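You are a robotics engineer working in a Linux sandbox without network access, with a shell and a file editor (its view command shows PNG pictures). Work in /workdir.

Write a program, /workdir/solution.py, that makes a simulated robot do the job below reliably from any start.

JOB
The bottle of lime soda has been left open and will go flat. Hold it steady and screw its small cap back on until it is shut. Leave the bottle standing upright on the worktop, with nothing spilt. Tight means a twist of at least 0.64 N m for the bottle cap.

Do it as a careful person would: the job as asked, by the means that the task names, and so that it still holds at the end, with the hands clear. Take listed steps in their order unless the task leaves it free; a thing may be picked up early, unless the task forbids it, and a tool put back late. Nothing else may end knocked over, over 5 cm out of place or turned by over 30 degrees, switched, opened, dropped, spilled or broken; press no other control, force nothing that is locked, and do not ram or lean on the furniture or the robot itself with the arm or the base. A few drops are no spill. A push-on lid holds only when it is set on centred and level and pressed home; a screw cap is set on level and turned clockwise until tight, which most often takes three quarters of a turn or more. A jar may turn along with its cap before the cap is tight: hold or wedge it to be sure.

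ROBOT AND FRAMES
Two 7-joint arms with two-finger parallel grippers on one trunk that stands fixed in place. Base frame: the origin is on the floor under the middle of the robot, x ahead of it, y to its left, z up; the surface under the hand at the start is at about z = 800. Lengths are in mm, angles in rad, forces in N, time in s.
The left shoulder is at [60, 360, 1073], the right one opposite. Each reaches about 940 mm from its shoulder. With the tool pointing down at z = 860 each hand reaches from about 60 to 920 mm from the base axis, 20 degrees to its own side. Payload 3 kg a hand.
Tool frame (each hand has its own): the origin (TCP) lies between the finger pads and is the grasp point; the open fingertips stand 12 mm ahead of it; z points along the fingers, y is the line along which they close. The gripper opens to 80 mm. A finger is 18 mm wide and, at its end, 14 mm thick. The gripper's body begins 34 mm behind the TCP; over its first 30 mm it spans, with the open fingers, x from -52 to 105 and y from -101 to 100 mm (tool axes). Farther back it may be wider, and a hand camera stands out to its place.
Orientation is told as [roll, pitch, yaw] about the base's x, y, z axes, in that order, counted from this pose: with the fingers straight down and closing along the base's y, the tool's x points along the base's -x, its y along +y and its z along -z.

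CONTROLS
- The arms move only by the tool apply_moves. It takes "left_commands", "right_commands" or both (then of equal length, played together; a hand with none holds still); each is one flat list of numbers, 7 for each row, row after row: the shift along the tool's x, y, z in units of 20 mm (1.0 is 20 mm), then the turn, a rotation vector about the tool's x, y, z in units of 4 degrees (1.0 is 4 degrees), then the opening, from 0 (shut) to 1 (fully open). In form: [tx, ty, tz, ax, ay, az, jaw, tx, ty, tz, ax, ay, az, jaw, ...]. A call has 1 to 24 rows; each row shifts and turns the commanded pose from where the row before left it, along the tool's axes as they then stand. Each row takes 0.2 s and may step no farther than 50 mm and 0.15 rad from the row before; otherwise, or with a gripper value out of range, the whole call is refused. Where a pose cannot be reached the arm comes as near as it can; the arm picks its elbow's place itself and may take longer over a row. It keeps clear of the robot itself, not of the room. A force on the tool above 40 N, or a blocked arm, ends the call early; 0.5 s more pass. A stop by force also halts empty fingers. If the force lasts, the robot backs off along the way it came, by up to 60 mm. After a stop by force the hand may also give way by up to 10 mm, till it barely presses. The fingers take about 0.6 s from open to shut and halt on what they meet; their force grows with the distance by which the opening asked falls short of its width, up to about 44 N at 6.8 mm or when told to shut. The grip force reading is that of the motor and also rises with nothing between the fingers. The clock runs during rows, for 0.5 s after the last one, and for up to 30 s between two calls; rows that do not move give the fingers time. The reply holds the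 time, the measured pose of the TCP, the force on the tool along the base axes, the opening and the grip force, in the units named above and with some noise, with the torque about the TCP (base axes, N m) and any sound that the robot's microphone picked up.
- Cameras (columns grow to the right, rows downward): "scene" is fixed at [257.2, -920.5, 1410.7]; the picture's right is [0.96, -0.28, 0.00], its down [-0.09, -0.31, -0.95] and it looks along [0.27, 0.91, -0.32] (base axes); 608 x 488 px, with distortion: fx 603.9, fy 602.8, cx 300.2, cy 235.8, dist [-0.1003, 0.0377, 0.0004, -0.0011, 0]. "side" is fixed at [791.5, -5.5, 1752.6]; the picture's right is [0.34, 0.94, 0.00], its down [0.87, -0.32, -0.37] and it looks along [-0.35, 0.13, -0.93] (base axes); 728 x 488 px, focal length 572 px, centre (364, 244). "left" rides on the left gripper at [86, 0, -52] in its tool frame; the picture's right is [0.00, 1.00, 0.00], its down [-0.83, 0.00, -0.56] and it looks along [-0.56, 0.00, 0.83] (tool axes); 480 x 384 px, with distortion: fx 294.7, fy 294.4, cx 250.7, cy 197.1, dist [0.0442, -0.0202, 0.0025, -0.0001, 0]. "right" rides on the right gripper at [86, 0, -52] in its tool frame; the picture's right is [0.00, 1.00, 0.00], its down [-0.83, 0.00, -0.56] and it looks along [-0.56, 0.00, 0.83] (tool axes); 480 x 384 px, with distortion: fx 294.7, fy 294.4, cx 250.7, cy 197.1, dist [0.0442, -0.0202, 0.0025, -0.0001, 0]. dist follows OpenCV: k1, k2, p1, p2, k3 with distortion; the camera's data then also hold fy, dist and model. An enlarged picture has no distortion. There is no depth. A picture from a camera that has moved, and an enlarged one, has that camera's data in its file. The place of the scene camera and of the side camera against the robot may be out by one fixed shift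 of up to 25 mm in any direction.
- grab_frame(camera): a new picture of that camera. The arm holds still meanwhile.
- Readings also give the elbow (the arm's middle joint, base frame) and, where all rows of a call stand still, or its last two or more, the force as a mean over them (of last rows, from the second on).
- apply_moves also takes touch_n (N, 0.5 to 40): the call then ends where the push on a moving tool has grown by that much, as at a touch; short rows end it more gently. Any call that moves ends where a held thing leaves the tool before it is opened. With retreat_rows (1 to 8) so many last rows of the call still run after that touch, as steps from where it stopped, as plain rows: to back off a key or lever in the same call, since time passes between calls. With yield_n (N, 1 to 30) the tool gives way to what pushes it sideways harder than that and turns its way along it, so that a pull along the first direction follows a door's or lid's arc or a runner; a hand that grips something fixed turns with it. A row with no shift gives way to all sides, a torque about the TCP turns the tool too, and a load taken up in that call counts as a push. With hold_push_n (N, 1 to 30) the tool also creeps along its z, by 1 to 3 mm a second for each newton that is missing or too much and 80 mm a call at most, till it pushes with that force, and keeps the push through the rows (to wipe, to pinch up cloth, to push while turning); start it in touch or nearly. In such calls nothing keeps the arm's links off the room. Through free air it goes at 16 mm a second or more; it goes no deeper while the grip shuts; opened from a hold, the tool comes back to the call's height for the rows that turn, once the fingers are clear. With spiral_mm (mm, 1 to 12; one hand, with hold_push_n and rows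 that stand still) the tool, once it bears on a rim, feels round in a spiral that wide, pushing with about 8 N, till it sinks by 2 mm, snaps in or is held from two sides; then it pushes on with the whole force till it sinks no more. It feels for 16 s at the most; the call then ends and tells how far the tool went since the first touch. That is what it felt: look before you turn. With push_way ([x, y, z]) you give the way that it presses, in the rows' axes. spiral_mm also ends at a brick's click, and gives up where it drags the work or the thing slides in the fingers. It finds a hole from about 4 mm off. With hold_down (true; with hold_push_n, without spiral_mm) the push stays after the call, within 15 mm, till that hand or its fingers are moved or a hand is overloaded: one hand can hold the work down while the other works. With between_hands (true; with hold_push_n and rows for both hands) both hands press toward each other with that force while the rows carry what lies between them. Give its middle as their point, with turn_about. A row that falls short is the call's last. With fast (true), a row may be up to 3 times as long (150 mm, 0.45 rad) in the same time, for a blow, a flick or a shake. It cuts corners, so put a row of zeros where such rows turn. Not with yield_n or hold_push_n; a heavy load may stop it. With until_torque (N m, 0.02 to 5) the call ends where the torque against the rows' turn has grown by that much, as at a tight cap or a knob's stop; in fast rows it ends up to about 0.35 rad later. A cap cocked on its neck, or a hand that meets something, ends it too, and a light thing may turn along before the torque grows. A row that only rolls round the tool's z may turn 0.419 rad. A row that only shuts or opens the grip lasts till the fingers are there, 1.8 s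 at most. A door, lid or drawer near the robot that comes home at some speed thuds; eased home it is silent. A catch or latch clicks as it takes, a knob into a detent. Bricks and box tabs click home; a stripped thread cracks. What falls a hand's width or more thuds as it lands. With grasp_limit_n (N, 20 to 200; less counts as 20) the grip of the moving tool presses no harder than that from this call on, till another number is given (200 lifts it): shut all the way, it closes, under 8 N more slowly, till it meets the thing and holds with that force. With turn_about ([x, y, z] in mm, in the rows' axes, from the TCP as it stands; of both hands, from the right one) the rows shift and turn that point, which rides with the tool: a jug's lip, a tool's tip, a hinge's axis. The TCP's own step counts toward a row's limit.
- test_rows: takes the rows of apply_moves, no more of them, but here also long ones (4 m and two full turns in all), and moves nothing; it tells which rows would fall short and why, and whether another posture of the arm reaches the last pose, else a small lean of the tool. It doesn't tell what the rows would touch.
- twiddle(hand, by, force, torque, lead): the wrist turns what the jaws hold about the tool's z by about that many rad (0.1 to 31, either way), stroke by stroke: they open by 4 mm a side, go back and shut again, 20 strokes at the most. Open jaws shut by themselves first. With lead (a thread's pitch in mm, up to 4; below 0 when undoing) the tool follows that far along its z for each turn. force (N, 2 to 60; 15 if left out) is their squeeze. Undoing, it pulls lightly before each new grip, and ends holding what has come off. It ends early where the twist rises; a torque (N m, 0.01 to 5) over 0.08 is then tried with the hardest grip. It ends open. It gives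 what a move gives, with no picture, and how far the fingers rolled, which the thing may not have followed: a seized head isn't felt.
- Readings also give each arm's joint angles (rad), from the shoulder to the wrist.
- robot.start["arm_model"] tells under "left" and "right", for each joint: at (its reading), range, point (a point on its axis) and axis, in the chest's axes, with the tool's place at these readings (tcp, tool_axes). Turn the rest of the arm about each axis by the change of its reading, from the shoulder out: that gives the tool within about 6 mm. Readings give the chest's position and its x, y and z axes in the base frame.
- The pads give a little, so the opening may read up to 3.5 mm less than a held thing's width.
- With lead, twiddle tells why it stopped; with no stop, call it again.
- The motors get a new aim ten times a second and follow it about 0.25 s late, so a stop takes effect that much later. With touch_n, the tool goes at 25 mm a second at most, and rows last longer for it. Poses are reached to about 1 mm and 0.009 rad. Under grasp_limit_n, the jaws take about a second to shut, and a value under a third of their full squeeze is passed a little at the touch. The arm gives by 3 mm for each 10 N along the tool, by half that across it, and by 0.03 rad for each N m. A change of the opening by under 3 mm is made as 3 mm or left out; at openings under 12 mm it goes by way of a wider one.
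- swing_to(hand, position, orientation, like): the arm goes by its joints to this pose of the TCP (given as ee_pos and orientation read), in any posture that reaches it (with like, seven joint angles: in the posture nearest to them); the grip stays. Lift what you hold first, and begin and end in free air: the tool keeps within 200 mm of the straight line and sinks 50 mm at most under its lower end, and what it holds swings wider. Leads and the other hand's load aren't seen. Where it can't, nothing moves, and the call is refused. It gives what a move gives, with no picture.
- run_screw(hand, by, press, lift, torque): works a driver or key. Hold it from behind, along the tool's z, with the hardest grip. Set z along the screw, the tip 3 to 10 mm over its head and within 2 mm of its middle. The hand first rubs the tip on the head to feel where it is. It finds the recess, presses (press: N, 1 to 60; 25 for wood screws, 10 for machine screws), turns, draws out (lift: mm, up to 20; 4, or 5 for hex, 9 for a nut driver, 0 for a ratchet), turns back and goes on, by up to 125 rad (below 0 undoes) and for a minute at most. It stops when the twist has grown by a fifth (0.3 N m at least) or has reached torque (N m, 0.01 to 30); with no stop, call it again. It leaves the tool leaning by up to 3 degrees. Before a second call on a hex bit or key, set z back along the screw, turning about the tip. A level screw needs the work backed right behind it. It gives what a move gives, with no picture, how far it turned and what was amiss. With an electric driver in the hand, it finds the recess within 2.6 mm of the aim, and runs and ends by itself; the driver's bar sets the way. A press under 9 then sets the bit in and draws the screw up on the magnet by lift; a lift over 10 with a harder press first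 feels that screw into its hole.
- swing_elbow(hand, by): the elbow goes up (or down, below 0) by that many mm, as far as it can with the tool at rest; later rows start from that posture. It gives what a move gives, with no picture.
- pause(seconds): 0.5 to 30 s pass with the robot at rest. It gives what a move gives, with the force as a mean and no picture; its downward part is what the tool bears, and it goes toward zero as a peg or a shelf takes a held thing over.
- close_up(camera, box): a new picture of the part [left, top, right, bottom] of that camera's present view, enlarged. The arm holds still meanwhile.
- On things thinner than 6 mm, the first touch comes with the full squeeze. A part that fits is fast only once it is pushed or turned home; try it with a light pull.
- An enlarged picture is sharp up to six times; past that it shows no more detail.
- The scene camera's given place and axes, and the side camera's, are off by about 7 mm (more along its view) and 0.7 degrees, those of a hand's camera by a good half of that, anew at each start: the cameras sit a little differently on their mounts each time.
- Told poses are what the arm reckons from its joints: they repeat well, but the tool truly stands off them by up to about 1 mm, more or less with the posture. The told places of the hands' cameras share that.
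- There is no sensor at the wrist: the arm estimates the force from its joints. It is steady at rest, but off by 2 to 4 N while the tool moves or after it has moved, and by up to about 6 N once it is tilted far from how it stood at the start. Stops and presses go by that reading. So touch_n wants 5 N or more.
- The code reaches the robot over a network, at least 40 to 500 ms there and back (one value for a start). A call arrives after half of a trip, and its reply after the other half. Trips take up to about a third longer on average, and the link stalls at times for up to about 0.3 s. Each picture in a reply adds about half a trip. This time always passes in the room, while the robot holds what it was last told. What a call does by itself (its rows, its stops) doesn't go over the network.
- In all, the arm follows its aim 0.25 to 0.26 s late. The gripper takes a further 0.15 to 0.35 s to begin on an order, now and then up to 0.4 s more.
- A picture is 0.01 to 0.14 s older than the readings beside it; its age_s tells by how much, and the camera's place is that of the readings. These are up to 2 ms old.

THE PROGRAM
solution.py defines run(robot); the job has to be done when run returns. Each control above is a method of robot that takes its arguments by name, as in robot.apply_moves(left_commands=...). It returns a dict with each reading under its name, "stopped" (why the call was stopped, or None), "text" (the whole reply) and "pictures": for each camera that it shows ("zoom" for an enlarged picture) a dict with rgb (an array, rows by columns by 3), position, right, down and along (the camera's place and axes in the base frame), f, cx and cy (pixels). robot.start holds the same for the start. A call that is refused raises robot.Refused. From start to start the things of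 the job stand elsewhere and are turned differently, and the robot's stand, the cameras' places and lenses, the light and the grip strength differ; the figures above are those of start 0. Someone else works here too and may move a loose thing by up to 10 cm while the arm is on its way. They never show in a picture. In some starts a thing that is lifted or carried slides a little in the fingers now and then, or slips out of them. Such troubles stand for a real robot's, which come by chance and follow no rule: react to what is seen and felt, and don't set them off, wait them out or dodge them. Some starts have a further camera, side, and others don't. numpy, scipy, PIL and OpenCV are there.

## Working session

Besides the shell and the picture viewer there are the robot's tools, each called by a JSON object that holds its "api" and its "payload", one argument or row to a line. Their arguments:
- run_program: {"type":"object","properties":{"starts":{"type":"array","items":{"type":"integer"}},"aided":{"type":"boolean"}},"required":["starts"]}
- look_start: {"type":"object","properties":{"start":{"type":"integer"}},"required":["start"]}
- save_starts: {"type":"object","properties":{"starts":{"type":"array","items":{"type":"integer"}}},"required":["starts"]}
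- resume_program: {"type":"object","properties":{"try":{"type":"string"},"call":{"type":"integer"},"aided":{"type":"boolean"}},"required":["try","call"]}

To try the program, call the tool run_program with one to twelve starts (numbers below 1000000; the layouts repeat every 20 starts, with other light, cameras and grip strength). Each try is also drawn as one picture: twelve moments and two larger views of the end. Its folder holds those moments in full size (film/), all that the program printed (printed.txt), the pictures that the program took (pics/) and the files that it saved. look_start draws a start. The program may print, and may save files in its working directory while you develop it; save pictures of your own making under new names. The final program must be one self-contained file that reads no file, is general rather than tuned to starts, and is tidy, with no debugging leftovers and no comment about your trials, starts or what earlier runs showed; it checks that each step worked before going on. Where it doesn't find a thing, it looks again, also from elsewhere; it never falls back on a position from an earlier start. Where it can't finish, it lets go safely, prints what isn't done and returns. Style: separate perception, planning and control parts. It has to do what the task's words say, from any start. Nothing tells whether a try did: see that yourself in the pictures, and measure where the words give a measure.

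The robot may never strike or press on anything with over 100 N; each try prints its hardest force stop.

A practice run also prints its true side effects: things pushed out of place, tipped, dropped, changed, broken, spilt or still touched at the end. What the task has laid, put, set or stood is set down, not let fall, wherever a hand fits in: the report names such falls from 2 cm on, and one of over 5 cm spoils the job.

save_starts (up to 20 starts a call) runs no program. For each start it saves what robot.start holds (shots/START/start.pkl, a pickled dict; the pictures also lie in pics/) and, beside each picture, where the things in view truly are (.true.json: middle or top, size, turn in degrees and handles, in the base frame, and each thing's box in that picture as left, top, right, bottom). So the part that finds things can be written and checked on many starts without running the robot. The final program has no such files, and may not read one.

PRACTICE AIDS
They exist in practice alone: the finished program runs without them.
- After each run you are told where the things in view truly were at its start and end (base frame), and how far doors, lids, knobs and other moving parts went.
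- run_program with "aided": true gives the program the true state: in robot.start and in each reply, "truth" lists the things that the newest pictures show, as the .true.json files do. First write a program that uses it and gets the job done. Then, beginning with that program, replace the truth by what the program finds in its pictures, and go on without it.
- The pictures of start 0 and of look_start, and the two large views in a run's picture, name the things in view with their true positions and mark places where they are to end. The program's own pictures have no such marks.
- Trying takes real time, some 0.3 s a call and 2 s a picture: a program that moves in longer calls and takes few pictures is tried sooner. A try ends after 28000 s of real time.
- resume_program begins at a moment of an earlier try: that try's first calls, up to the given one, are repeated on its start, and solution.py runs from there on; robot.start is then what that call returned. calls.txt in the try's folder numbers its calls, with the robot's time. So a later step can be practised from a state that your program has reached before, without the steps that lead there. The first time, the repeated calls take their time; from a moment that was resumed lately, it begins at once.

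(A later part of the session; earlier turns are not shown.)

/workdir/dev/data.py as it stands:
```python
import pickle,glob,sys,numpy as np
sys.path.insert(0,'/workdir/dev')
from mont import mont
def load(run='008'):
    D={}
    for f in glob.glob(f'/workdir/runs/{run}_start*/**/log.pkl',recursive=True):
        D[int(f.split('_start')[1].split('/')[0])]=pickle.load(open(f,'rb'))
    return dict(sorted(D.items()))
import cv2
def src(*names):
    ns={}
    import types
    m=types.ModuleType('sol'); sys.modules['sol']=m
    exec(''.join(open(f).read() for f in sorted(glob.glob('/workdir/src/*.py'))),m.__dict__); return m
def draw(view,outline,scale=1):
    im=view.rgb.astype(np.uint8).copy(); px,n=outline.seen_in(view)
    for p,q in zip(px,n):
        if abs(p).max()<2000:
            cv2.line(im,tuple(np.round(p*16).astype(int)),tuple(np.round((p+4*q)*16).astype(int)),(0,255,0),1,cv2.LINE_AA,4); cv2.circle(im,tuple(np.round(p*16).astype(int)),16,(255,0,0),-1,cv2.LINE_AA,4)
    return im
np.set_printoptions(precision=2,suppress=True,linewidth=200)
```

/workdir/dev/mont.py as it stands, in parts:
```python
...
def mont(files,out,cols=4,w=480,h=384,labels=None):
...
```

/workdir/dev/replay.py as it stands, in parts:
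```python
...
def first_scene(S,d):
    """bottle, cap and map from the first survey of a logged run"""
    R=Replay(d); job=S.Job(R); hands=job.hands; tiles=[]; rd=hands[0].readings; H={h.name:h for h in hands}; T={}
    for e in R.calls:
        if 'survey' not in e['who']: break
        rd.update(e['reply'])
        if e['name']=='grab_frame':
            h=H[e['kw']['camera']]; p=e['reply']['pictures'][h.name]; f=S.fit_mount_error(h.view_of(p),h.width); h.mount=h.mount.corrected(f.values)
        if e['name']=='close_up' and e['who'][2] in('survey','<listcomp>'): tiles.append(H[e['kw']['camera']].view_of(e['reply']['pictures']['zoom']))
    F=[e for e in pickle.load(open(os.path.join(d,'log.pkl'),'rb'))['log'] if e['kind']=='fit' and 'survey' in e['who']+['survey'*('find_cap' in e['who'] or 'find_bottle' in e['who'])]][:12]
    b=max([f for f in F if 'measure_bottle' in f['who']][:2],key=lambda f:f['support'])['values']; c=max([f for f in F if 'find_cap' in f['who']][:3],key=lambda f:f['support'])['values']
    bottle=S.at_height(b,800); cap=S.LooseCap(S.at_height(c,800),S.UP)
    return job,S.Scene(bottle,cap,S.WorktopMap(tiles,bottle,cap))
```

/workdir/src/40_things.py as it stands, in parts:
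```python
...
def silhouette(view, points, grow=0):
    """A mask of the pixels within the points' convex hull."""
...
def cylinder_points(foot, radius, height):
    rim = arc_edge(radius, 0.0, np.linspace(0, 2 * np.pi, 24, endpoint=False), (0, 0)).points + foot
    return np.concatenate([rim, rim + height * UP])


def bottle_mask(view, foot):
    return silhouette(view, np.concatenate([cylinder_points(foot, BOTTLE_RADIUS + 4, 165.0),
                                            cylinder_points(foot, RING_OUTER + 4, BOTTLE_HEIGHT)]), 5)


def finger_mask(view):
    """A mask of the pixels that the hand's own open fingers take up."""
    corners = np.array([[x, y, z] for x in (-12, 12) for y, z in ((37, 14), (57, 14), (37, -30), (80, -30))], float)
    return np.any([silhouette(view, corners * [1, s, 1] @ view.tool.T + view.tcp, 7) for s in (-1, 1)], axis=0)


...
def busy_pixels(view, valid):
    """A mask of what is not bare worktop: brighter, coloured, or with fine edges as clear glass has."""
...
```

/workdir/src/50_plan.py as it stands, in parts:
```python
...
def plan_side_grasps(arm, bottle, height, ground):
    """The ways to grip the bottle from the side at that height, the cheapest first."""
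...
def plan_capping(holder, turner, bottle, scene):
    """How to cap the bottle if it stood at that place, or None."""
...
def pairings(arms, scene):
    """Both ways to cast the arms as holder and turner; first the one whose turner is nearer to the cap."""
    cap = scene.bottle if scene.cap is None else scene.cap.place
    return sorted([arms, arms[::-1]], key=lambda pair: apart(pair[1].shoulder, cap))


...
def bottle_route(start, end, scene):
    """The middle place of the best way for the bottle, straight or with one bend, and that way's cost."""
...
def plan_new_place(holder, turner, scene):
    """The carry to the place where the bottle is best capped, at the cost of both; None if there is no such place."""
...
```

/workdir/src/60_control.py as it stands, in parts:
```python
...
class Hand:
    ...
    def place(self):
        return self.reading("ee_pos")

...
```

{"api": "run_program", "payload": {
  "starts": [3,6,14,16,17,18,19,15],
  "aided": true
}}

```text
start 3: the program ran to its end; ended at 272 s after 268 calls; force stops 0; side effects: none; picture: runs/029_start3/film.png
truly, at the start (base frame, mm): bottle of lime soda middle [611.0, -67.0, 907.0], turned -18.0 degrees
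truly, at the end (base frame, mm): bottle of lime soda middle [630.0, 63.0, 907.0], turned -24.0 degrees; glass mug middle [866.0, 216.0, 847.0], turned 118.0 degrees
truly, parts that move: top drawer slides from 0 (shut) to 360 (open) mm: 0 at the start, 0 to 0 on the way, 0 at the end; kettle switch turns from 0 (shut) to 14 (open) degrees: 0 at the start, 0 to 0 on the way, 0 at the end; kitchen scale tare button slides from 0 (shut) to 2 (open) mm: -0 at the start, -0 to -0 on the way, -0 at the end; electric kettle lid turns from 0 (shut) to 82 (open) degrees: -0 at the start, -0 to -0 on the way, -0 at the end; middle drawer slides from 0 (shut) to 360 (open) mm: 0 at the start, 0 to 0 on the way, 0 at the end
neck 0.91 1.00 0.64
cap 1.00 hollow 0.99 cos 0.75
plan [608.34 -69.19] [728.04 -82.26] None (78, 1, array([630.,  60.]))
load [ 0.12  0.83 -0.58] 0.68
load [ 0.12  0.81 -0.57] 0.68
load [ 0.17  0.88 -0.68] 0.70
load [ 0.17  0.83 -0.65] 0.70
load [-4.83  0.75 -0.33] 0.71
facets [56.8, 58.4, 58.4] -0 56.8
Setback: the right hand was stopped in row 11 (right hand): the held thing left the tool; the commanded pose is now the measured one.
neck 0.89 1.00 0.67
neck 0.97 0.07 0.07
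neck 0.93 1.00 0.54
neck 0.60 0.99 0.59
neck 0.95 1.00 0.40
neck 0.89 0.99 0.56
Impasse: the cap is nowhere to be seen.
Not done: the cap is not screwed on tight.

start 6: the program ran to its end; ended at 327 s after 228 calls; force stops 0; side effects: none; picture: runs/029_start6/film.png
truly, at the start (base frame, mm): bottle of lime soda middle [917.0, 135.0, 907.0], turned 179.0 degrees
truly, at the end (base frame, mm): bottle of lime soda middle [629.0, 121.0, 907.0], turned 132.0 degrees; bottle cap middle [629.0, 121.0, 1010.0], turned 131.0 degrees
truly, parts that move: kitchen scale tare button slides from 0 (shut) to 2 (open) mm: -0 at the start, -0 to -0 on the way, -0 at the end; kettle switch turns from 0 (shut) to 14 (open) degrees: 0 at the start, 0 to 0 on the way, 0 at the end; electric kettle lid turns from 0 (shut) to 82 (open) degrees: -0 at the start, -0 to -0 on the way, -0 at the end; dial turns from 0 (shut) to 355 (open) degrees: 0 at the start, 0 to 0 on the way, 0 at the end; top drawer slides from 0 (shut) to 360 (open) mm: 0 at the start, 0 to 0 on the way, 0 at the end; middle drawer slides from 0 (shut) to 360 (open) mm: 0 at the start, 0 to 0 on the way, 0 at the end
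neck 0.97 0.64 0.26
cap 1.00 hollow 0.97 cos 0.79
plan [911.31 132.36] [728.54 -32.69] None (173, 1, array([630., 120.]))
load [-0.04  0.13 -0.14] 0.68
load [-0.12 -0.77  0.17] 0.68
load [ 0.05 -1.36 -0.28] 0.63
load [ 0.09 -0.92 -0.14] 0.62
load [ 0.12 -0.45 -0.15] 0.67
facets [58.3, 58.7, 57.2] 9 57.0
seat [ -0.1    0.46 206.04] [-1.08  0.03 16.06  0.  ]
twists -1 10 18 14 14 9 8 0 idle 0.05
twists 9 44 54 52 52 73 89 104 idle -0.07
twist 0.89 57.0
capped [629.2  121.25 200.27] 0.96
Done: the cap is tight and the bottle stands upright.

start 14: the program ran to its end; ended at 291 s after 229 calls; force stops 0; side effects: none; picture: runs/029_start14/film.png
truly, at the start (base frame, mm): bottle of lime soda middle [658.0, 300.0, 907.0], turned 51.0 degrees; bottle cap middle [730.0, -30.0, 808.0], turned 0.0 degrees
truly, at the end (base frame, mm): bottle of lime soda middle [627.0, 117.0, 907.0], turned 41.0 degrees; bottle cap middle [627.0, 117.0, 1010.0], turned 131.0 degrees
truly, parts that move: kitchen scale tare button slides from 0 (shut) to 2 (open) mm: -0 at the start, -0 to -0 on the way, -0 at the end; top drawer slides from 0 (shut) to 360 (open) mm: 0 at the start, 0 to 0 on the way, 0 at the end; kettle switch turns from 0 (shut) to 14 (open) degrees: 0 at the start, 0 to 0 on the way, 0 at the end; electric kettle lid turns from 0 (shut) to 82 (open) degrees: -0 at the start, -0 to -0 on the way, -0 at the end; middle drawer slides from 0 (shut) to 360 (open) mm: 0 at the start, 0 to 0 on the way, 0 at the end
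neck 0.88 1.00 0.57
cap 0.98 hollow 0.97 cos 0.78
plan [657.33 297.39] [728.79 -32.94] None (105, -1, array([630., 120.]))
load [-9.77  0.56 -0.95] 0.71
load [ 0.74  0.54 -1.22] 0.72
facets [58.1, 57.7, 56.9] 12 56.6
seat [ -0.34   0.1  206.04] [-0.22  0.13 15.66 -0.01]
twists 2 42 61 81 77 86 77 78 81 69 66 54 56 54 72 84 103 idle 0.05
twist 0.87 56.4
capped [628.57 116.99 200.16] 0.89
Done: the cap is tight and the bottle stands upright.

start 16: the program ran to its end; ended at 423 s after 325 calls; force stops 0; side effects: none; picture: runs/029_start16/film.png
truly, at the start (base frame, mm): bottle of lime soda middle [795.0, 25.0, 907.0], turned 142.0 degrees; bottle cap middle [680.0, -80.0, 808.0], turned 0.0 degrees; glass mug middle [816.0, 216.0, 847.0], turned 118.0 degrees
truly, at the end (base frame, mm): bottle of lime soda middle [571.0, 73.0, 907.0], turned 144.0 degrees; bottle cap middle [571.0, 73.0, 1010.0], turned 115.0 degrees
truly, parts that move: kettle switch turns from 0 (shut) to 14 (open) degrees: 0 at the start, 0 to 0 on the way, 0 at the end; top drawer slides from 0 (shut) to 360 (open) mm: 0 at the start, 0 to 0 on the way, 0 at the end; electric kettle lid turns from 0 (shut) to 82 (open) degrees: -0 at the start, -0 to -0 on the way, -0 at the end; kitchen scale tare button slides from 0 (shut) to 2 (open) mm: -0 at the start, -0 to -0 on the way, -0 at the end; dial turns from 0 (shut) to 355 (open) degrees: 0 at the start, 0 to 0 on the way, 0 at the end; middle drawer slides from 0 (shut) to 360 (open) mm: 0 at the start, 0 to 0 on the way, 0 at the end
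neck 0.94 1.00 0.52
cap 1.00 hollow 0.99 cos 0.78
plan [789.49  23.31] [676.95 -79.34] None (869, -1, array([550., 160.]))
Setback: the right hand fell short of its aim.
neck 0.91 1.00 0.53
cap 0.98 hollow 0.98 cos 0.78
plan [790.28  23.62] [677.07 -79.39] None (905, -1, array([550., 200.]))
Setback: the right hand fell short of its aim.
neck 0.90 1.00 0.54
cap 0.98 hollow 0.99 cos 0.78
plan [789.66  23.05] [677.01 -79.41] None (738, 1, array([570.,  80.]))
load [ 0.23  0.22 -0.44] 0.67
load [ 0.23  0.18 -0.42] 0.68
load [-11.21   2.87   2.71] 0.66
load [-11.64   2.04   2.94] 0.59
load [ 0.07  0.07 -0.21] 0.64
load [ 0.07  0.05 -0.16] 0.64
load [ 0.04 -0.1  -0.02] 0.68
load [ 0.04 -0.11 -0.01] 0.66
load [ 0.05  0.05 -0.11] 0.67
load [ 0.03 -0.01 -0.07] 0.67
load [-0.01 -0.06  0.01] 0.66
load [-0.07 -0.04  0.04] 0.67
load [-0.   -0.03 -0.03] 0.64
load [ 0.05  0.04 -0.2 ] 0.66
load [-0.07 -0.06  0.  ] 0.68
load [-0.03  0.02 -0.18] 0.66
load [-0.03  0.01 -0.19] 0.67
load [ 0.    0.06 -0.29] 0.68
facets [57.0, 57.4, 58.5] -4 56.6
seat [  0.    -0.17 206.92] [-0.75 -0.02 15.08 -0.  ]
twists 4 45 67 72 80 74 78 74 70 70 64 83 97 95 idle -0.09
twist 0.92 56.6
capped [572.08  73.96 200.66] 0.83
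Done: the cap is tight and the bottle stands upright.

start 17: the program ran to its end; ended at 364 s after 222 calls; force stops 0; side effects: none; picture: runs/029_start17/film.png
truly, at the start (base frame, mm): bottle of lime soda middle [752.0, -170.0, 907.0], turned -102.0 degrees; bottle cap middle [730.0, -80.0, 808.0], turned 0.0 degrees
truly, at the end (base frame, mm): bottle of lime soda middle [630.0, 61.0, 907.0], turned -84.0 degrees; bottle cap middle [630.0, 61.0, 1010.0], turned 144.0 degrees
truly, parts that move: top drawer slides from 0 (shut) to 360 (open) mm: 0 at the start, 0 to 0 on the way, 0 at the end; kettle switch turns from 0 (shut) to 14 (open) degrees: 0 at the start, 0 to 0 on the way, 0 at the end; electric kettle lid turns from 0 (shut) to 82 (open) degrees: -0 at the start, -0 to -0 on the way, -0 at the end; kitchen scale tare button slides from 0 (shut) to 2 (open) mm: -0 at the start, -0 to -0 on the way, -0 at the end; middle drawer slides from 0 (shut) to 360 (open) mm: 0 at the start, 0 to 0 on the way, 0 at the end
neck 0.93 1.00 0.72
cap 1.00 hollow 0.99 cos 0.75
plan [ 748.67 -171.78] [727.67 -81.48] None (128, -1, array([630.,  60.]))
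facets [57.8, 59.5, 59.0] 1 58.1
seat [ -0.38   0.21 207.21] [-1.21  0.12 14.68 -0.01]
twists 26 62 71 79 78 71 63 69 85 97 109 idle -0.14
twist 0.97 57.6
capped [631.02  61.24 200.69] 0.86
Done: the cap is tight and the bottle stands upright.

start 18: the program ran to its end; ended at 339 s after 229 calls; force stops 0; side effects: none; picture: runs/029_start18/film.png
truly, at the start (base frame, mm): bottle of lime soda middle [773.0, -219.0, 907.0], turned -159.0 degrees
truly, at the end (base frame, mm): bottle of lime soda middle [649.0, 21.0, 907.0], turned -166.0 degrees; bottle cap middle [649.0, 21.0, 1010.0], turned 142.0 degrees
truly, parts that move: kettle switch turns from 0 (shut) to 14 (open) degrees: 0 at the start, 0 to 0 on the way, 0 at the end; top drawer slides from 0 (shut) to 360 (open) mm: 0 at the start, 0 to 0 on the way, 0 at the end; electric kettle lid turns from 0 (shut) to 82 (open) degrees: -0 at the start, -0 to -0 on the way, -0 at the end; kitchen scale tare button slides from 0 (shut) to 2 (open) mm: -0 at the start, -0 to -0 on the way, -0 at the end; middle drawer slides from 0 (shut) to 360 (open) mm: 0 at the start, 0 to 0 on the way, 0 at the end
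neck 0.84 1.00 0.70
cap 1.00 hollow 0.97 cos 0.73
plan [ 769.16 -220.46] [ 729.43 -128.48] None (175, 1, array([650.,  20.]))
facets [58.7, 59.4, 58.7] 5 57.8
seat [ -0.68   0.11 206.77] [-0.71  0.11 14.13  0.  ]
twists 8 44 46 61 74 70 76 84 89 88 idle -0.01
twist 0.88 57.8
capped [650.24  21.35 200.78] 0.97
Done: the cap is tight and the bottle stands upright.

start 19: the program ran to its end; ended at 217 s after 173 calls; force stops 0; side effects: none; picture: runs/029_start19/film.png
truly, at the start (base frame, mm): bottle of lime soda middle [596.0, 120.0, 907.0], turned -65.0 degrees; glass mug middle [866.0, 266.0, 847.0], turned 118.0 degrees
truly, at the end (base frame, mm): bottle of lime soda middle [596.0, 121.0, 907.0], turned -60.0 degrees; bottle cap middle [596.0, 121.0, 1010.0], turned 115.0 degrees
truly, parts that move: kitchen scale tare button slides from 0 (shut) to 2 (open) mm: -0 at the start, -0 to -0 on the way, -0 at the end; kettle switch turns from 0 (shut) to 14 (open) degrees: 0 at the start, 0 to 0 on the way, 0 at the end; top drawer slides from 0 (shut) to 360 (open) mm: 0 at the start, 0 to 0 on the way, 0 at the end; middle drawer slides from 0 (shut) to 360 (open) mm: 0 at the start, 0 to 0 on the way, 0 at the end
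neck 0.93 0.92 0.51
cap 1.00 hollow 0.98 cos 0.69
plan [592.65 123.28] [726.41 -30.66] (23, 1) None
facets [57.7, 57.7, 58.5] -5 56.9
seat [  0.06   0.36 206.17] [-1.29 -0.04 16.23  0.  ]
twists 2 41 59 62 66 74 78 77 66 67 78 80 77 82 89 82 96 idle 0.09
twist 0.90 56.9
capped [596.44 121.75 200.08] 0.9
Done: the cap is tight and the bottle stands upright.

start 15: the program ran to its end; ended at 201 s after 159 calls; force stops 0; side effects: none; picture: runs/029_start15/film.png
truly, at the start (base frame, mm): bottle of lime soda middle [550.0, 110.0, 907.0], turned -171.0 degrees; bottle cap middle [680.0, -80.0, 808.0], turned 0.0 degrees; coaster middle [830.0, -80.0, 803.0], turned 10.0 degrees
truly, at the end (base frame, mm): bottle of lime soda middle [550.0, 109.0, 907.0], turned 175.0 degrees; bottle cap middle [550.0, 109.0, 1010.0], turned 118.0 degrees
truly, parts that move: kitchen scale tare button slides from 0 (shut) to 2 (open) mm: -0 at the start, -0 to -0 on the way, -0 at the end; kettle switch turns from 0 (shut) to 14 (open) degrees: 0 at the start, 0 to 0 on the way, 0 at the end; electric kettle lid turns from 0 (shut) to 82 (open) degrees: -0 at the start, -0 to -0 on the way, -0 at the end; top drawer slides from 0 (shut) to 360 (open) mm: 0 at the start, 0 to 0 on the way, 0 at the end; middle drawer slides from 0 (shut) to 360 (open) mm: 0 at the start, 0 to 0 on the way, 0 at the end
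neck 0.86 1.00 0.57
cap 0.98 hollow 0.99 cos 0.78
plan [550.74 108.91] [681.65 -83.16] (17, 1) None
facets [59.3, 59.1, 58.2] 11 57.5
seat [  0.28   0.3  206.24] [-0.96  0.01 14.76 -0.  ]
twists 8 42 57 60 71 66 83 87 81 78 72 66 76 78 83 91 102 idle 0.09
twist 0.92 57.7
capped [552.28 108.34 200.27] 0.94
Done: the cap is tight and the bottle stands upright.
```

View /workdir/runs/029_start3/film.png

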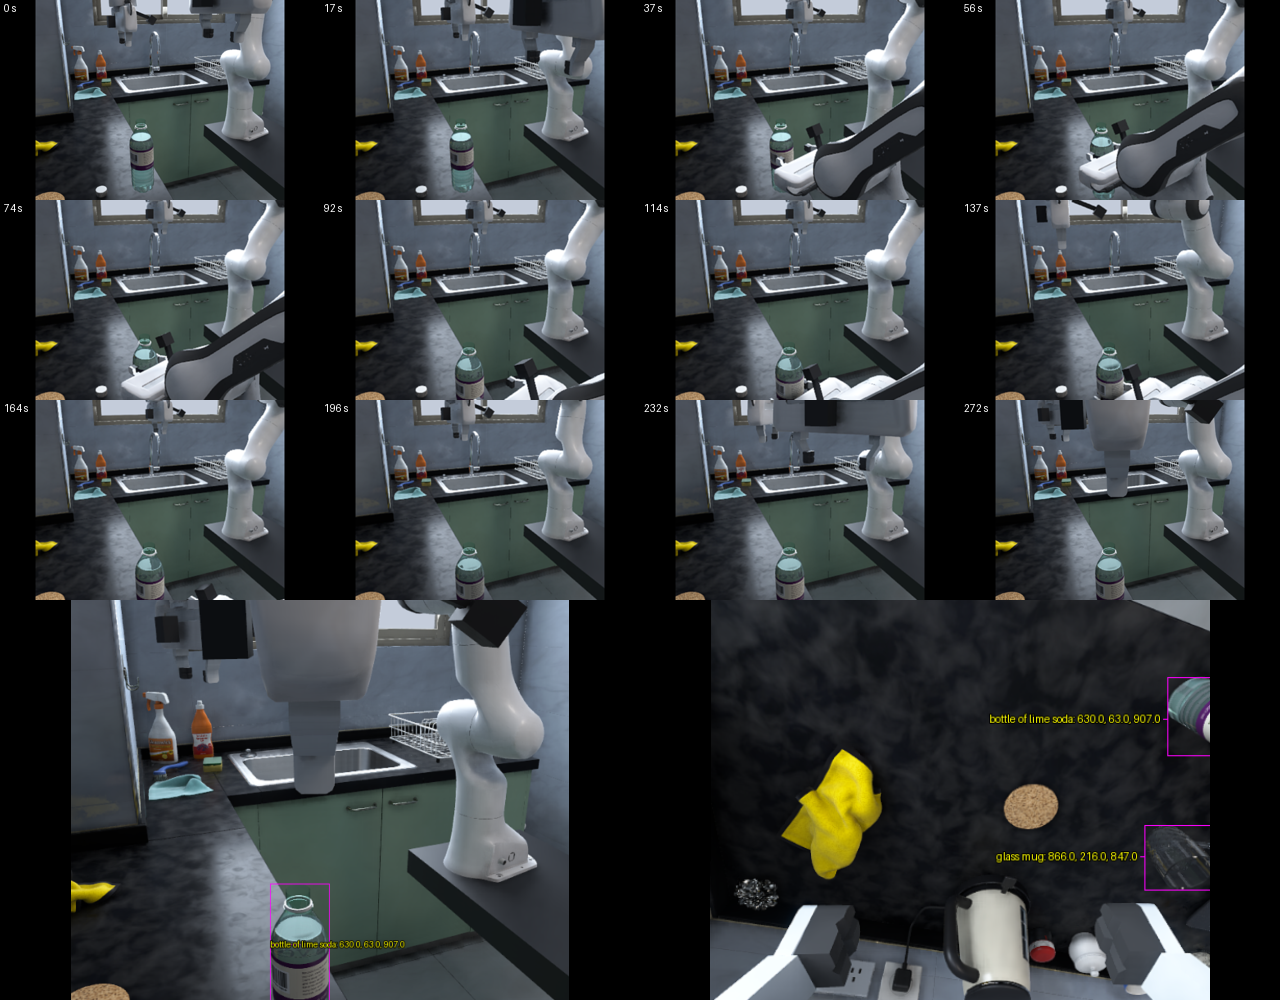

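```bash
cd /workdir; cat dev/calls.py; grep -n "" runs/029_start3/calls.txt | sed -n 135,140p
```

```text
# usage: calls.py RUNDIR first last
from data import *
L=pickle.load(open(f'/workdir/runs/{sys.argv[1]}/log.pkl','rb')); a,b=map(int,sys.argv[2:4]); n=0
for e in L['log']:
    if e['kind']=='fit':
        if a<=n<=b: print('      fit',e['who'][0],e['who'][1],np.round(e['values'],2),round(e['support'],2))
        continue
    n+=1
    if not a<=n<=b: continue
    r,kw=e['reply'],e['kw']; h=kw.get('hand') or ('left' if 'left_commands' in kw else 'right' if 'right_commands' in kw else None)
    who='<'.join([w for w in e['who'] if w not in('call','play','picture','view','<listcomp>','<dictcomp>','attempt','run')][:3])
    if h is None:
        t=r.get('truth') or []; t=t['things'] if isinstance(t,dict) else t
        print(n,e['name'],who,[(x['name'][:8],x['centre'],x['yaw'],x['tilt']) for x in t if 'bottle' in x['name']]); continue
    print(n,r['time'],h[0],who,len(kw.get(h+'_commands',[]))//7,{k:v for k,v in kw.items() if k not in(h+'_commands','hand','position','orientation','like')},r[h+'_ee_pos'],r[h+'_orientation'],'F',r[h+'_contact_force'],'T',r[h+'_ft_torque'],'w',r[h+'_grip_width'],r[h+'_gripper_force'],('q',np.array(r[h+'_joint angles'])) if len(sys.argv)>4 else '',(r['stopped'] or '')[:110],[l for l in r['text'].split('\n') if 'sound' in l or 'heard' in l or 'micro' in l] or '')
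135:135 153.2 s apply_moves
136:136 154.6 s apply_moves
137:137 155.4 s apply_moves
138:138 157.0 s apply_moves
139:139 159.9 s swing_to
140:140 161.1 s apply_moves
```

```bash
cd /workdir; python3 dev/calls.py 029_start3 128 140 | cut -c1-330; cat dev/t20.py; python3 dev/calls.py 029_start3 140 268 | grep grab_frame | cut -c1-150
```

```text
128 pause settle<close_up<approach_cap [('bottle o', [629.0, 63.0, 907.0], -24.0, 0), ('bottle c', [730.0, -80.0, 808.0], 0.0, 0)]
129 close_up part_view<close_up<approach_cap [('bottle o', [629.0, 63.0, 907.0], -24.0, 0), ('bottle c', [730.0, -80.0, 808.0], 0.0, 0)]
      fit fit_loose_cap approach_cap [729.7  -80.16   0.  ] 1.0
130 145.9 r move<grip_cap<pick_cap 4 {} [729.5, -79.3, 821.7] [-0.002, -0.002, -0.128] F [0.5, -2.1, 1.5] T [0.27, 0.16, 0.03] w 80.0 0.1   
131 146.7 r move<grip_cap<pick_cap 1 {} [730.1, -80.6, 822.7] [-0.002, -0.002, -0.128] F [-0.5, -2.7, 1.1] T [0.15, 0.07, -0.1] w 80.0 0.2   
132 148.0 r feel<grip_cap<pick_cap 3 {'touch_n': 6.0} [729.6, -80.3, 813.6] [-0.002, -0.002, -0.128] F [-0.6, -4.1, 1.9] T [0.36, 0.09, 0.14] w 80.0 0.0   
133 149.7 r grip<grip_cap<pick_cap 1 {'grasp_limit_n': 200.0} [729.7, -80.2, 814.0] [-0.002, -0.003, -0.128] F [0.1, -5.1, 2.1] T [0.47, 0.15, 0.13] w 30.4 50.9   
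134 150.5 r grip<grip_cap<pick_cap 1 {} [729.7, -80.2, 814.0] [-0.002, -0.003, -0.128] F [-0.1, -4.9, 1.8] T [0.44, 0.13, 0.14] w 30.4 51.1   
135 153.2 r move<draw_back<hover_over_neck 11 {} [729.1, -80.1, 1064.3] [-0.002, -0.003, -0.128] F [1.6, -2.9, 0.8] T [0.42, 0.3, -0.38] w 0.0 39.2  stopped in row 11 (right hand): the held thing left the tool; the commanded pose is now the measured one ['heard: thud']
136 154.6 r grip<stand_back<advance 1 {'grasp_limit_n': 200.0} [729.6, -79.9, 1064.4] [-0.002, -0.003, -0.128] F [1.6, -2.5, 0.2] T [0.33, 0.25, -0.17] w 79.6 0.1   
137 155.4 r grip<stand_back<advance 1 {} [729.6, -79.9, 1064.4] [-0.002, -0.003, -0.128] F [1.5, -2.6, 0.3] T [0.32, 0.24, -0.17] w 79.6 0.1   ['heard: thud']
138 157.0 r move<rise<swing 5 {} [691.9, -96.1, 1219.3] [-0.002, -0.003, -0.128] F [0.0, -1.0, -1.6] T [0.29, 0.1, 0.04] w 79.6 0.0   ['heard: thud']
139 159.9 r swing<wait_at<stand_back 0 {} [419.7, -440.2, 1220.1] [0.0, -0.004, -0.004] F [0.5, -1.5, 0.4] T [0.17, 0.17, -0.17] w 79.6 0.0   
140 161.1 l grip<release_bottle<back_off 1 {'grasp_limit_n': 200.0} [628.5, 65.9, 888.2] [-1.77, 1.571, 0.188] F [-1.4, -1.0, -0.9] T [0.62, -0.27, 0.2] w 80.0 0.1   
from data import *
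L=pickle.load(open(f'/workdir/runs/{sys.argv[1]}/log.pkl','rb')); n=0; ims=[]; want=list(map(int,sys.argv[2:]))
for e in L['log']:
    if e['kind']!='call': continue
    n+=1
    if n in want: ims.append(list(e['reply']['pictures'].values())[0]['rgb'])
mont(ims,'/workdir/dev/v.png',4,400,320,[str(w) for w in want])
148 grab_frame whole_view<survey<advance [('bottle o', [630.0, 63.0, 907.0], -24.0, 0)]
150 grab_frame whole_view<survey<advance [('bottle o', [630.0, 63.0, 907.0], -24.0, 0)]
176 grab_frame whole_view<survey<advance [('bottle o', [630.0, 63.0, 907.0], -24.0, 0)]
178 grab_frame whole_view<survey<advance [('bottle o', [630.0, 63.0, 907.0], -24.0, 0)]
202 grab_frame whole_view<survey<advance [('bottle o', [630.0, 63.0, 907.0], -24.0, 0)]
204 grab_frame whole_view<survey<advance [('bottle o', [630.0, 63.0, 907.0], -24.0, 0)]
222 grab_frame whole_view<survey<advance [('bottle o', [630.0, 63.0, 907.0], -24.0, 0)]
224 grab_frame whole_view<survey<advance [('bottle o', [630.0, 63.0, 907.0], -24.0, 0)]
250 grab_frame whole_view<survey<advance [('bottle o', [630.0, 63.0, 907.0], -24.0, 0)]
252 grab_frame whole_view<survey<advance [('bottle o', [630.0, 63.0, 907.0], -24.0, 0)]
```

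```bash
cd /workdir; python3 dev/calls.py 029_start16 25 45 q | cut -c1-300 | grep -v "pause\|close_up"
```

```text
      fit fit_loose_cap find_cap [676.97 -79.37   0.  ] 1.0
      fit fit_loose_cap find_cap [677.28 -78.71   0.  ] 0.97
      fit fit_loose_cap tell_ends [676.95 -79.34   0.  ] 1.0
28 25.7 l swing<wait_at<clear_for 0 {} [421.0, 439.8, 1219.8] [0.0, 0.0, 0.0] F [0.6, 0.2, -0.3] T [0.0, 0.04, 0.04] w 79.9 0.1 ('q', array([-0.23, -0.59,  0.01,  2.26,  0.  ,  1.48, -0.22]))  
29 30.2 r swing<approach_bottle<carry_bottle 0 {} [659.7, -77.9, 1220.0] [-1.163, 1.567, 2.639] F [-4.7, -0.3, 1.5] T [-0.08, 0.58, -0.4] w 79.9 0.0 ('q', array([-1.33,  0.15,  1.8 ,  2.03,  2.68,  0.44,  0.27]))  
30 32.9 r move<approach_bottle<carry_bottle 9 {} [660.4, -76.7, 937.7] [-1.644, 1.571, 2.157] F [-5.0, -0.6, 0.1] T [-0.12, 0.39, -0.25] w 79.9 0.1 ('q', array([-2.48, -0.45,  2.85,  2.23,  2.86,  1.14,  0.25]))  
      fit fit_upright measure_bottle [795.22  23.83 801.27] 0.94
33 35.9 r move<approach_bottle<carry_bottle 2 {} [709.9, -44.3, 939.1] [-1.426, 1.571, 2.386] F [-5.3, -0.3, -0.1] T [-0.13, 0.42, -0.32] w 79.9 0.1 ('q', array([-2.45, -0.57,  2.84,  2.01,  2.87,  1.05,  0.31]))  
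      fit fit_upright measure_bottle [795.55  23.94 801.15] 0.93
36 38.6 r move<approach_bottle<carry_bottle 2 {} [717.3, -39.4, 938.9] [-1.183, 1.571, 2.637] F [-2.8, -0.4, 1.0] T [-0.26, 0.51, -0.12] w 79.9 0.1 ('q', array([-2.45, -0.59,  2.83,  1.98,  2.86,  1.04,  0.32]))  
37 39.6 r grip<release_bottle<back_off 1 {'grasp_limit_n': 200.0} [717.1, -39.5, 938.8] [-1.211, 1.571, 2.609] F [-3.0, -0.6, 0.8] T [-0.23, 0.49, -0.1] w 79.9 0.0 ('q', array([-2.45, -0.59,  2.83,  1.98,  2.86,  1.04,  0.32]))  
38 40.5 r grip<release_bottle<back_off 1 {} [717.1, -39.5, 938.8] [-1.209, 1.571, 2.609] F [-3.1, -0.4, 0.8] T [-0.23, 0.5, -0.13] w 79.9 0.0 ('q', array([-2.45, -0.59,  2.83,  1.98,  2.86,  1.04,  0.32]))  
39 42.4 r move<draw_back<rise 6 {} [716.5, -38.6, 1063.8] [-0.704, 1.569, 3.115] F [-3.9, -1.4, 1.3] T [-0.14, 0.4, -0.17] w 79.9 0.0 ('q', array([-2.1 , -0.42,  2.47,  1.98,  2.79,  0.84,  0.5 ]))  
40 44.1 r move<rise<stand_back 5 {} [718.0, -39.5, 1220.6] [-0.617, 1.569, -3.082] F [-4.2, -0.6, 0.9] T [-0.05, 0.38, -0.39] w 79.9 0.1 ('q', array([-1.98, -0.22,  2.37,  1.82,  2.57,  0.53,  0.67]))  
41 48.9 r swing<wait_at<survey 0 {} [560.0, -230.1, 1220.1] [0.004, -0.003, -0.004] F [-1.0, 1.2, 1.0] T [-0.22, 0.12, 0.0] w 79.9 0.1 ('q', array([ 0.24, -0.14,  0.02,  1.85,  0.01,  1.43,  0.26]))  
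42 50.8 l swing<wait_at<survey 0 {} [561.2, 228.8, 1220.0] [0.002, 0.002, 0.0] F [-1.3, 2.8, -0.2] T [-0.32, -0.13, -0.15] w 79.9 0.0 ('q', array([ 0.25, -0.14,  0.01,  1.84,  0.  ,  1.44,  0.26]))  
44 grab_frame whole_view<survey<advance [('bottle o', [795.0, 25.0, 907.0], 142.0, 0)]
      fit fit_mount_error whole_view [-0.04 -0.06  0.04  0.   -0.    0.  ] 0.79
```

View /workdir/runs/029_start16/film.png

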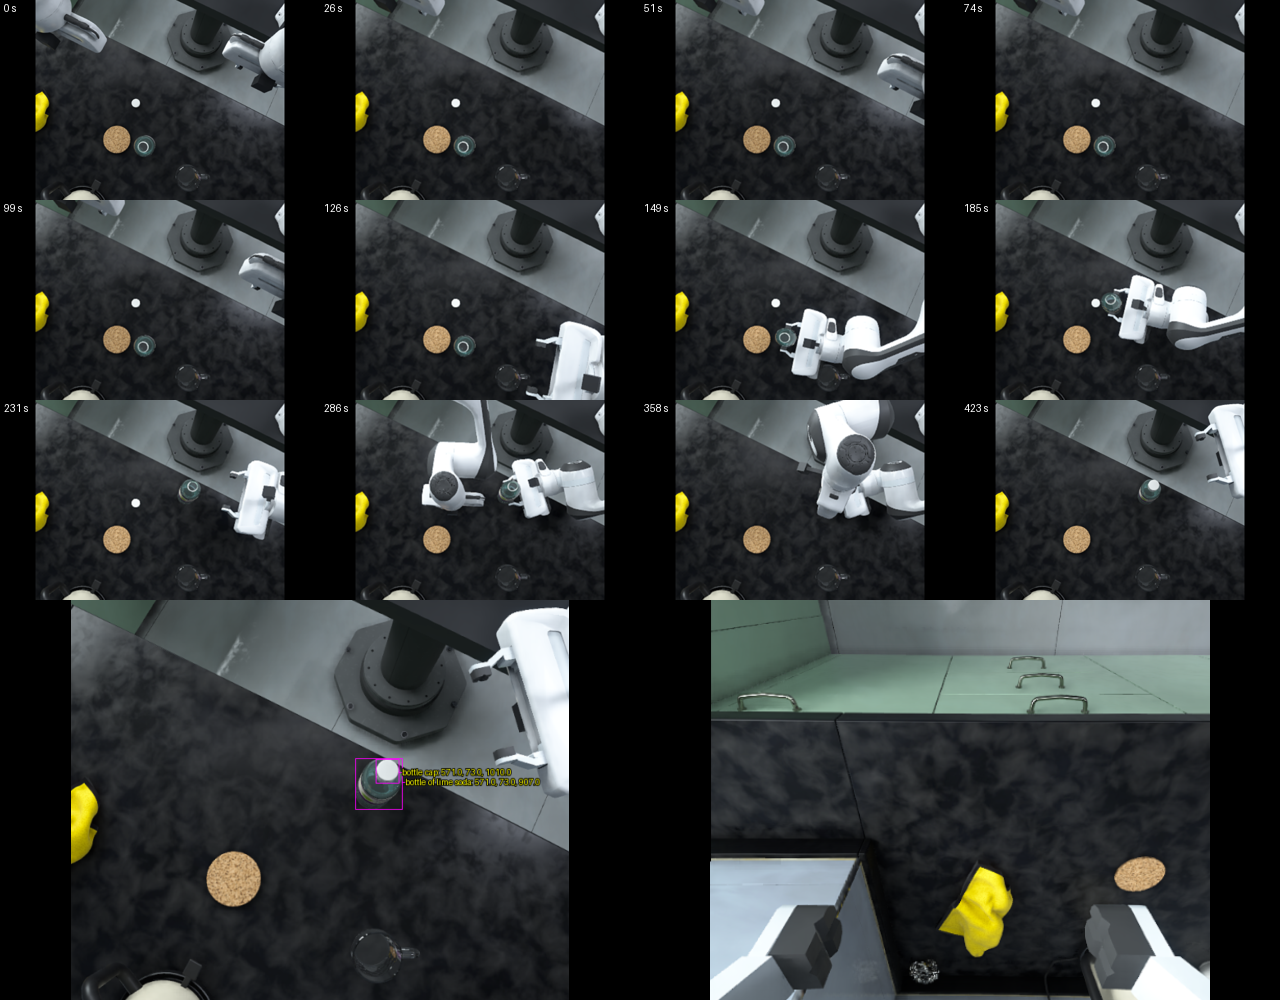

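```bash
cd /workdir; cat > dev/t23.py <<'P'
from replay import *
S=src(); job,sc=first_scene(S,'/workdir/runs/'+sys.argv[1]); arms=job.arms; G=sc.ground
print(sc.bottle,sc.cap.place, 'limits',arms[0].low,arms[0].high)
for arm in arms:
    for g in S.plan_side_grasps(arm,sc.bottle,S.CARRY_HEIGHT,G)[:3]:
        print(arm.side,'%.2f %.0f'%(g.heading,g.cost),g.joints,g.entry)
for h,t in S.pairings(arms,sc):
    c=S.plan_new_place(h,t,sc)
    if c:
        end=c.stations[-1][0]; bend,rc=S.bottle_route(sc.bottle,end,sc); cp=S.plan_capping(h,t,end,sc)
        print(h.side,c.grasp.arm.side,end,'total %.0f route %.0f grasp %.0f capping %.0f hold %.0f'%(c.cost,rc,c.grasp.cost,cp.cost,cp.hold.cost),bend)
im=np.dstack([np.clip(G._room*2,0,255),np.clip(G._gap,0,255),(G._gap==0)*255]).astype(np.uint8); im=cv2.resize(im,None,fx=4,fy=4,interpolation=0)
for p,r in((sc.bottle,32),(sc.cap.place,16)):
    q=(p[:2]-G.CORNER)/5*4; cv2.circle(im,(int(q[1]),int(q[0])),int(r*.8),(255,255,255),1)
cv2.imwrite('dev/v.png',im[60:640,200:960,::-1])
P
python3 dev/t23.py 029_start16
```

```text
[789.49  23.31 800.  ] [676.97 -79.37 800.  ] limits [-2.86 -1.73 -2.86  0.7  -2.86 -0.58 -3.65] [2.86 1.73 2.86 3.04 2.86 3.12 2.08]
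1.0 -1.13 222 [-0.33  1.07  0.86  1.5   1.64  0.65  0.49] [-0.97  0.32  1.17  1.91  1.64  0.9   0.99]
1.0 -0.78 223 [-0.3   1.    0.85  1.57  2.35  0.59 -0.06] [-1.37  0.37  1.78  2.07  2.25  0.44  0.46]
1.0 -0.96 223 [-0.32  1.03  0.86  1.54  1.99  0.59  0.22] [-1.21  0.12  1.41  2.05  1.96  0.82  0.87]
-1.0 0.66 227 [-0.18  1.03  0.81  1.5   2.67  0.62 -0.31] [-1.4   0.12  1.86  2.04  2.67  0.45  0.31]
-1.0 1.01 230 [-0.21  1.07  0.84  1.44  1.94  0.57  0.28] [-0.98  0.26  1.31  1.96  1.89  0.7   0.84]
-1.0 1.18 236 [-0.22  1.11  0.84  1.4   1.59  0.65  0.55] [-0.81  0.39  1.11  1.83  1.59  0.84  1.  ]
1.0 -1.0 [550. 160. 800.] total 869 route 350 grasp 227 capping 101 hold 21 [589.75  31.65 800.  ]
-1.0 -1.0 [ 550. -140.  800.] total 1120 route 376 grasp 227 capping 328 hold 196 [669.75  21.65 800.  ]
```

View /workdir/dev/v.png

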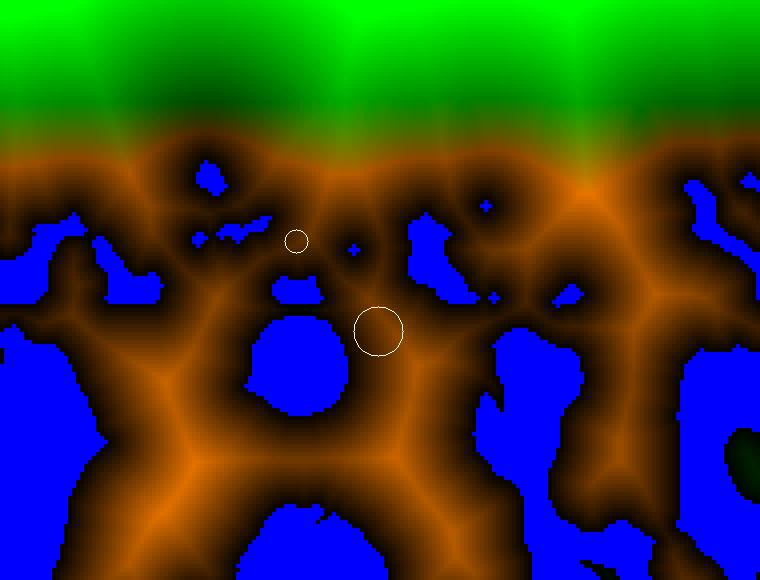

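```bash
cd /workdir; sed -i 's/    return job,S.Scene(bottle,cap,S.WorktopMap(tiles,bottle,cap))/    job.tiles=tiles\n    return job,S.Scene(bottle,cap,S.WorktopMap(tiles,bottle,cap))/' dev/replay.py; cat > dev/t24.py <<'P'
from replay import *
S=src(); job,sc=first_scene(S,'/workdir/runs/'+sys.argv[1]); ims=[]
for v in job.tiles:
    valid=~S.finger_mask(v)&~S.bottle_mask(v,sc.bottle); b=S.busy_pixels(v,valid)&valid
    im=(255*(v.rgb/255)**0.6).astype(np.uint8).copy(); cs,_=cv2.findContours(b.astype(np.uint8),cv2.RETR_LIST,cv2.CHAIN_APPROX_NONE); cv2.drawContours(im,cs,-1,(255,0,0),1); ims.append(im)
mont([ims[i] for i in (0,1,4,5,2,3,6,7)],'/workdir/dev/v.png',4,400,320,list('01452367'))
P
python3 dev/t24.py 029_start16
```

```text
(no output)
```

View /workdir/dev/v.png

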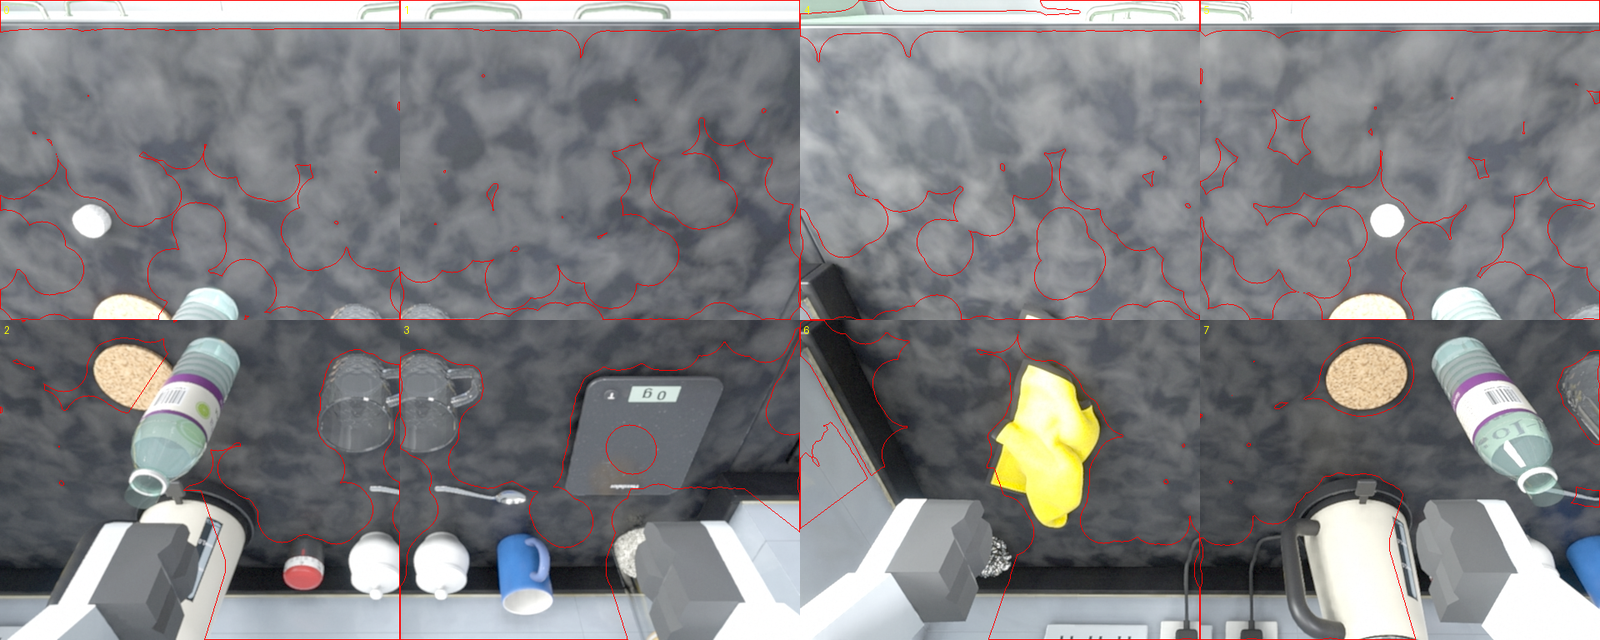

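```bash
cd /workdir; cat > dev/t25.py <<'P'
from replay import *
S=src(); out=[]
for d in sorted(glob.glob('/workdir/runs/02[3-9]_start*')):
    try: job,sc=first_scene(S,d)
    except Exception as e: continue
    if len(job.tiles)<8: continue
    st=int(d.split('start')[1]); 
    if st in [o[0] for o in out]: continue
    cap=np.array([[680,730][int(sc.cap.place[0]>705)],-80+50*round((sc.cap.place[1]+80)/50),800.]); mug=cap+[136,296,0]
    R=[]
    for v in job.tiles[:8]:
        valid=~S.finger_mask(v)&~S.bottle_mask(v,sc.bottle)
        soft=cv2.GaussianBlur(v.rgb,(0,0),1.5); shade=soft.mean(axis=2)
        ground=np.median(soft[valid&(shade<=np.percentile(shade[valid],70))],axis=0)
        tone=np.log((soft+0.5*ground+8)/(1.5*ground+8)); unlike=(tone.mean(axis=2)>0.75)|(np.ptp(tone,axis=2)>0.35)
        grey=np.log(v.rgb.mean(axis=2)+0.5*ground.mean()+5); detail=cv2.GaussianBlur(grey,(0,0),0.9)-cv2.GaussianBlur(grey,(0,0),1.8)
        en=np.sqrt(cv2.GaussianBlur(detail**2,(0,0),2.5)); med=np.median(en[valid&~unlike])
        bare=S.silhouette(v,np.array([[x,y,800.] for x in(590,760) for y in(-250,300)]))&valid&~S.silhouette(v,S.cylinder_points(cap,40,20),8)&~S.silhouette(v,S.cylinder_points(mug,75,100),8)
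        m=S.silhouette(v,S.cylinder_points(mug,36,90))&valid
        R.append((med,np.percentile(en[bare],99.8) if bare.sum()>8000 else np.nan,*(np.percentile(en[m],[30,60]) if m.sum()>2500 else (np.nan,)*2)))
    R=np.array(R)*1000; out.append((st,R)); print(st,'med',R[:,0].round(1),'bare',np.nanmax(R[:,1]).round(1),np.nanmax(R[:,1]/R[:,0]).round(1),'mug30',R[:,2][~np.isnan(R[:,2])].round(0),'mug60',R[:,3][~np.isnan(R[:,3])].round(0),flush=True)
P
python3 dev/t25.py 2>&1 | grep -v Warn
```

```text
10 med [10.9  9.6 14.7 17.6  8.8  8.7 15.7 15.2] bare 20.9 1.9 mug30 [22. 24.] mug60 [38. 40.]
13 med [14.8 14.3 17.8 18.6  7.1  7.1 12.3 10. ] bare 26.4 2.6 mug30 [19. 24. 12.] mug60 [31. 55. 18.]
3 med [10.8 11.  13.8 14.6  7.3  7.8 12.7 10.5] bare 21.4 2.2 mug30 [21. 21. 21.] mug60 [38. 39. 33.]
9 med [ 9.5 10.  12.2 13.3  8.1  8.6 13.9 11. ] bare 21.1 2.2 mug30 [19. 19. 18.] mug60 [33. 34. 26.]
14 med [ 8.8  9.9 11.9 13.5  8.   7.4 12.7 10. ] bare 19.6 2.2 mug30 [19.] mug60 [37.]
15 med [ 6.8  5.8 10.3 10.6 10.1 10.5 17.3 19.4] bare 19.7 2.6 mug30 [19. 19.] mug60 [33. 34.]
16 med [4.7 5.2 9.  9.  5.2 4.8 9.6 9.4] bare 14.3 2.8 mug30 [15. 15.] mug60 [25. 25.]
17 med [ 8.9  9.  12.6 13.6 14.2 15.9 23.3 20.8] bare 29.4 2.1 mug30 [16. 17. 20.] mug60 [36. 36. 30.]
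18 med [14.9 17.2 18.  19.   6.2  6.8 11.2  8.8] bare 28.2 2.3 mug30 [21. 30. 14.] mug60 [33. 61. 23.]
19 med [16.3 16.4 18.1 19.2 10.8 10.9 17.1 12.6] bare 30.4 1.9 mug30 [20.] mug60 [32.]
6 med [13.8 15.6 17.3 18.5 11.8 12.7 21.3 18.1] bare 26.3 2.0 mug30 [21.] mug60 [34.]
```

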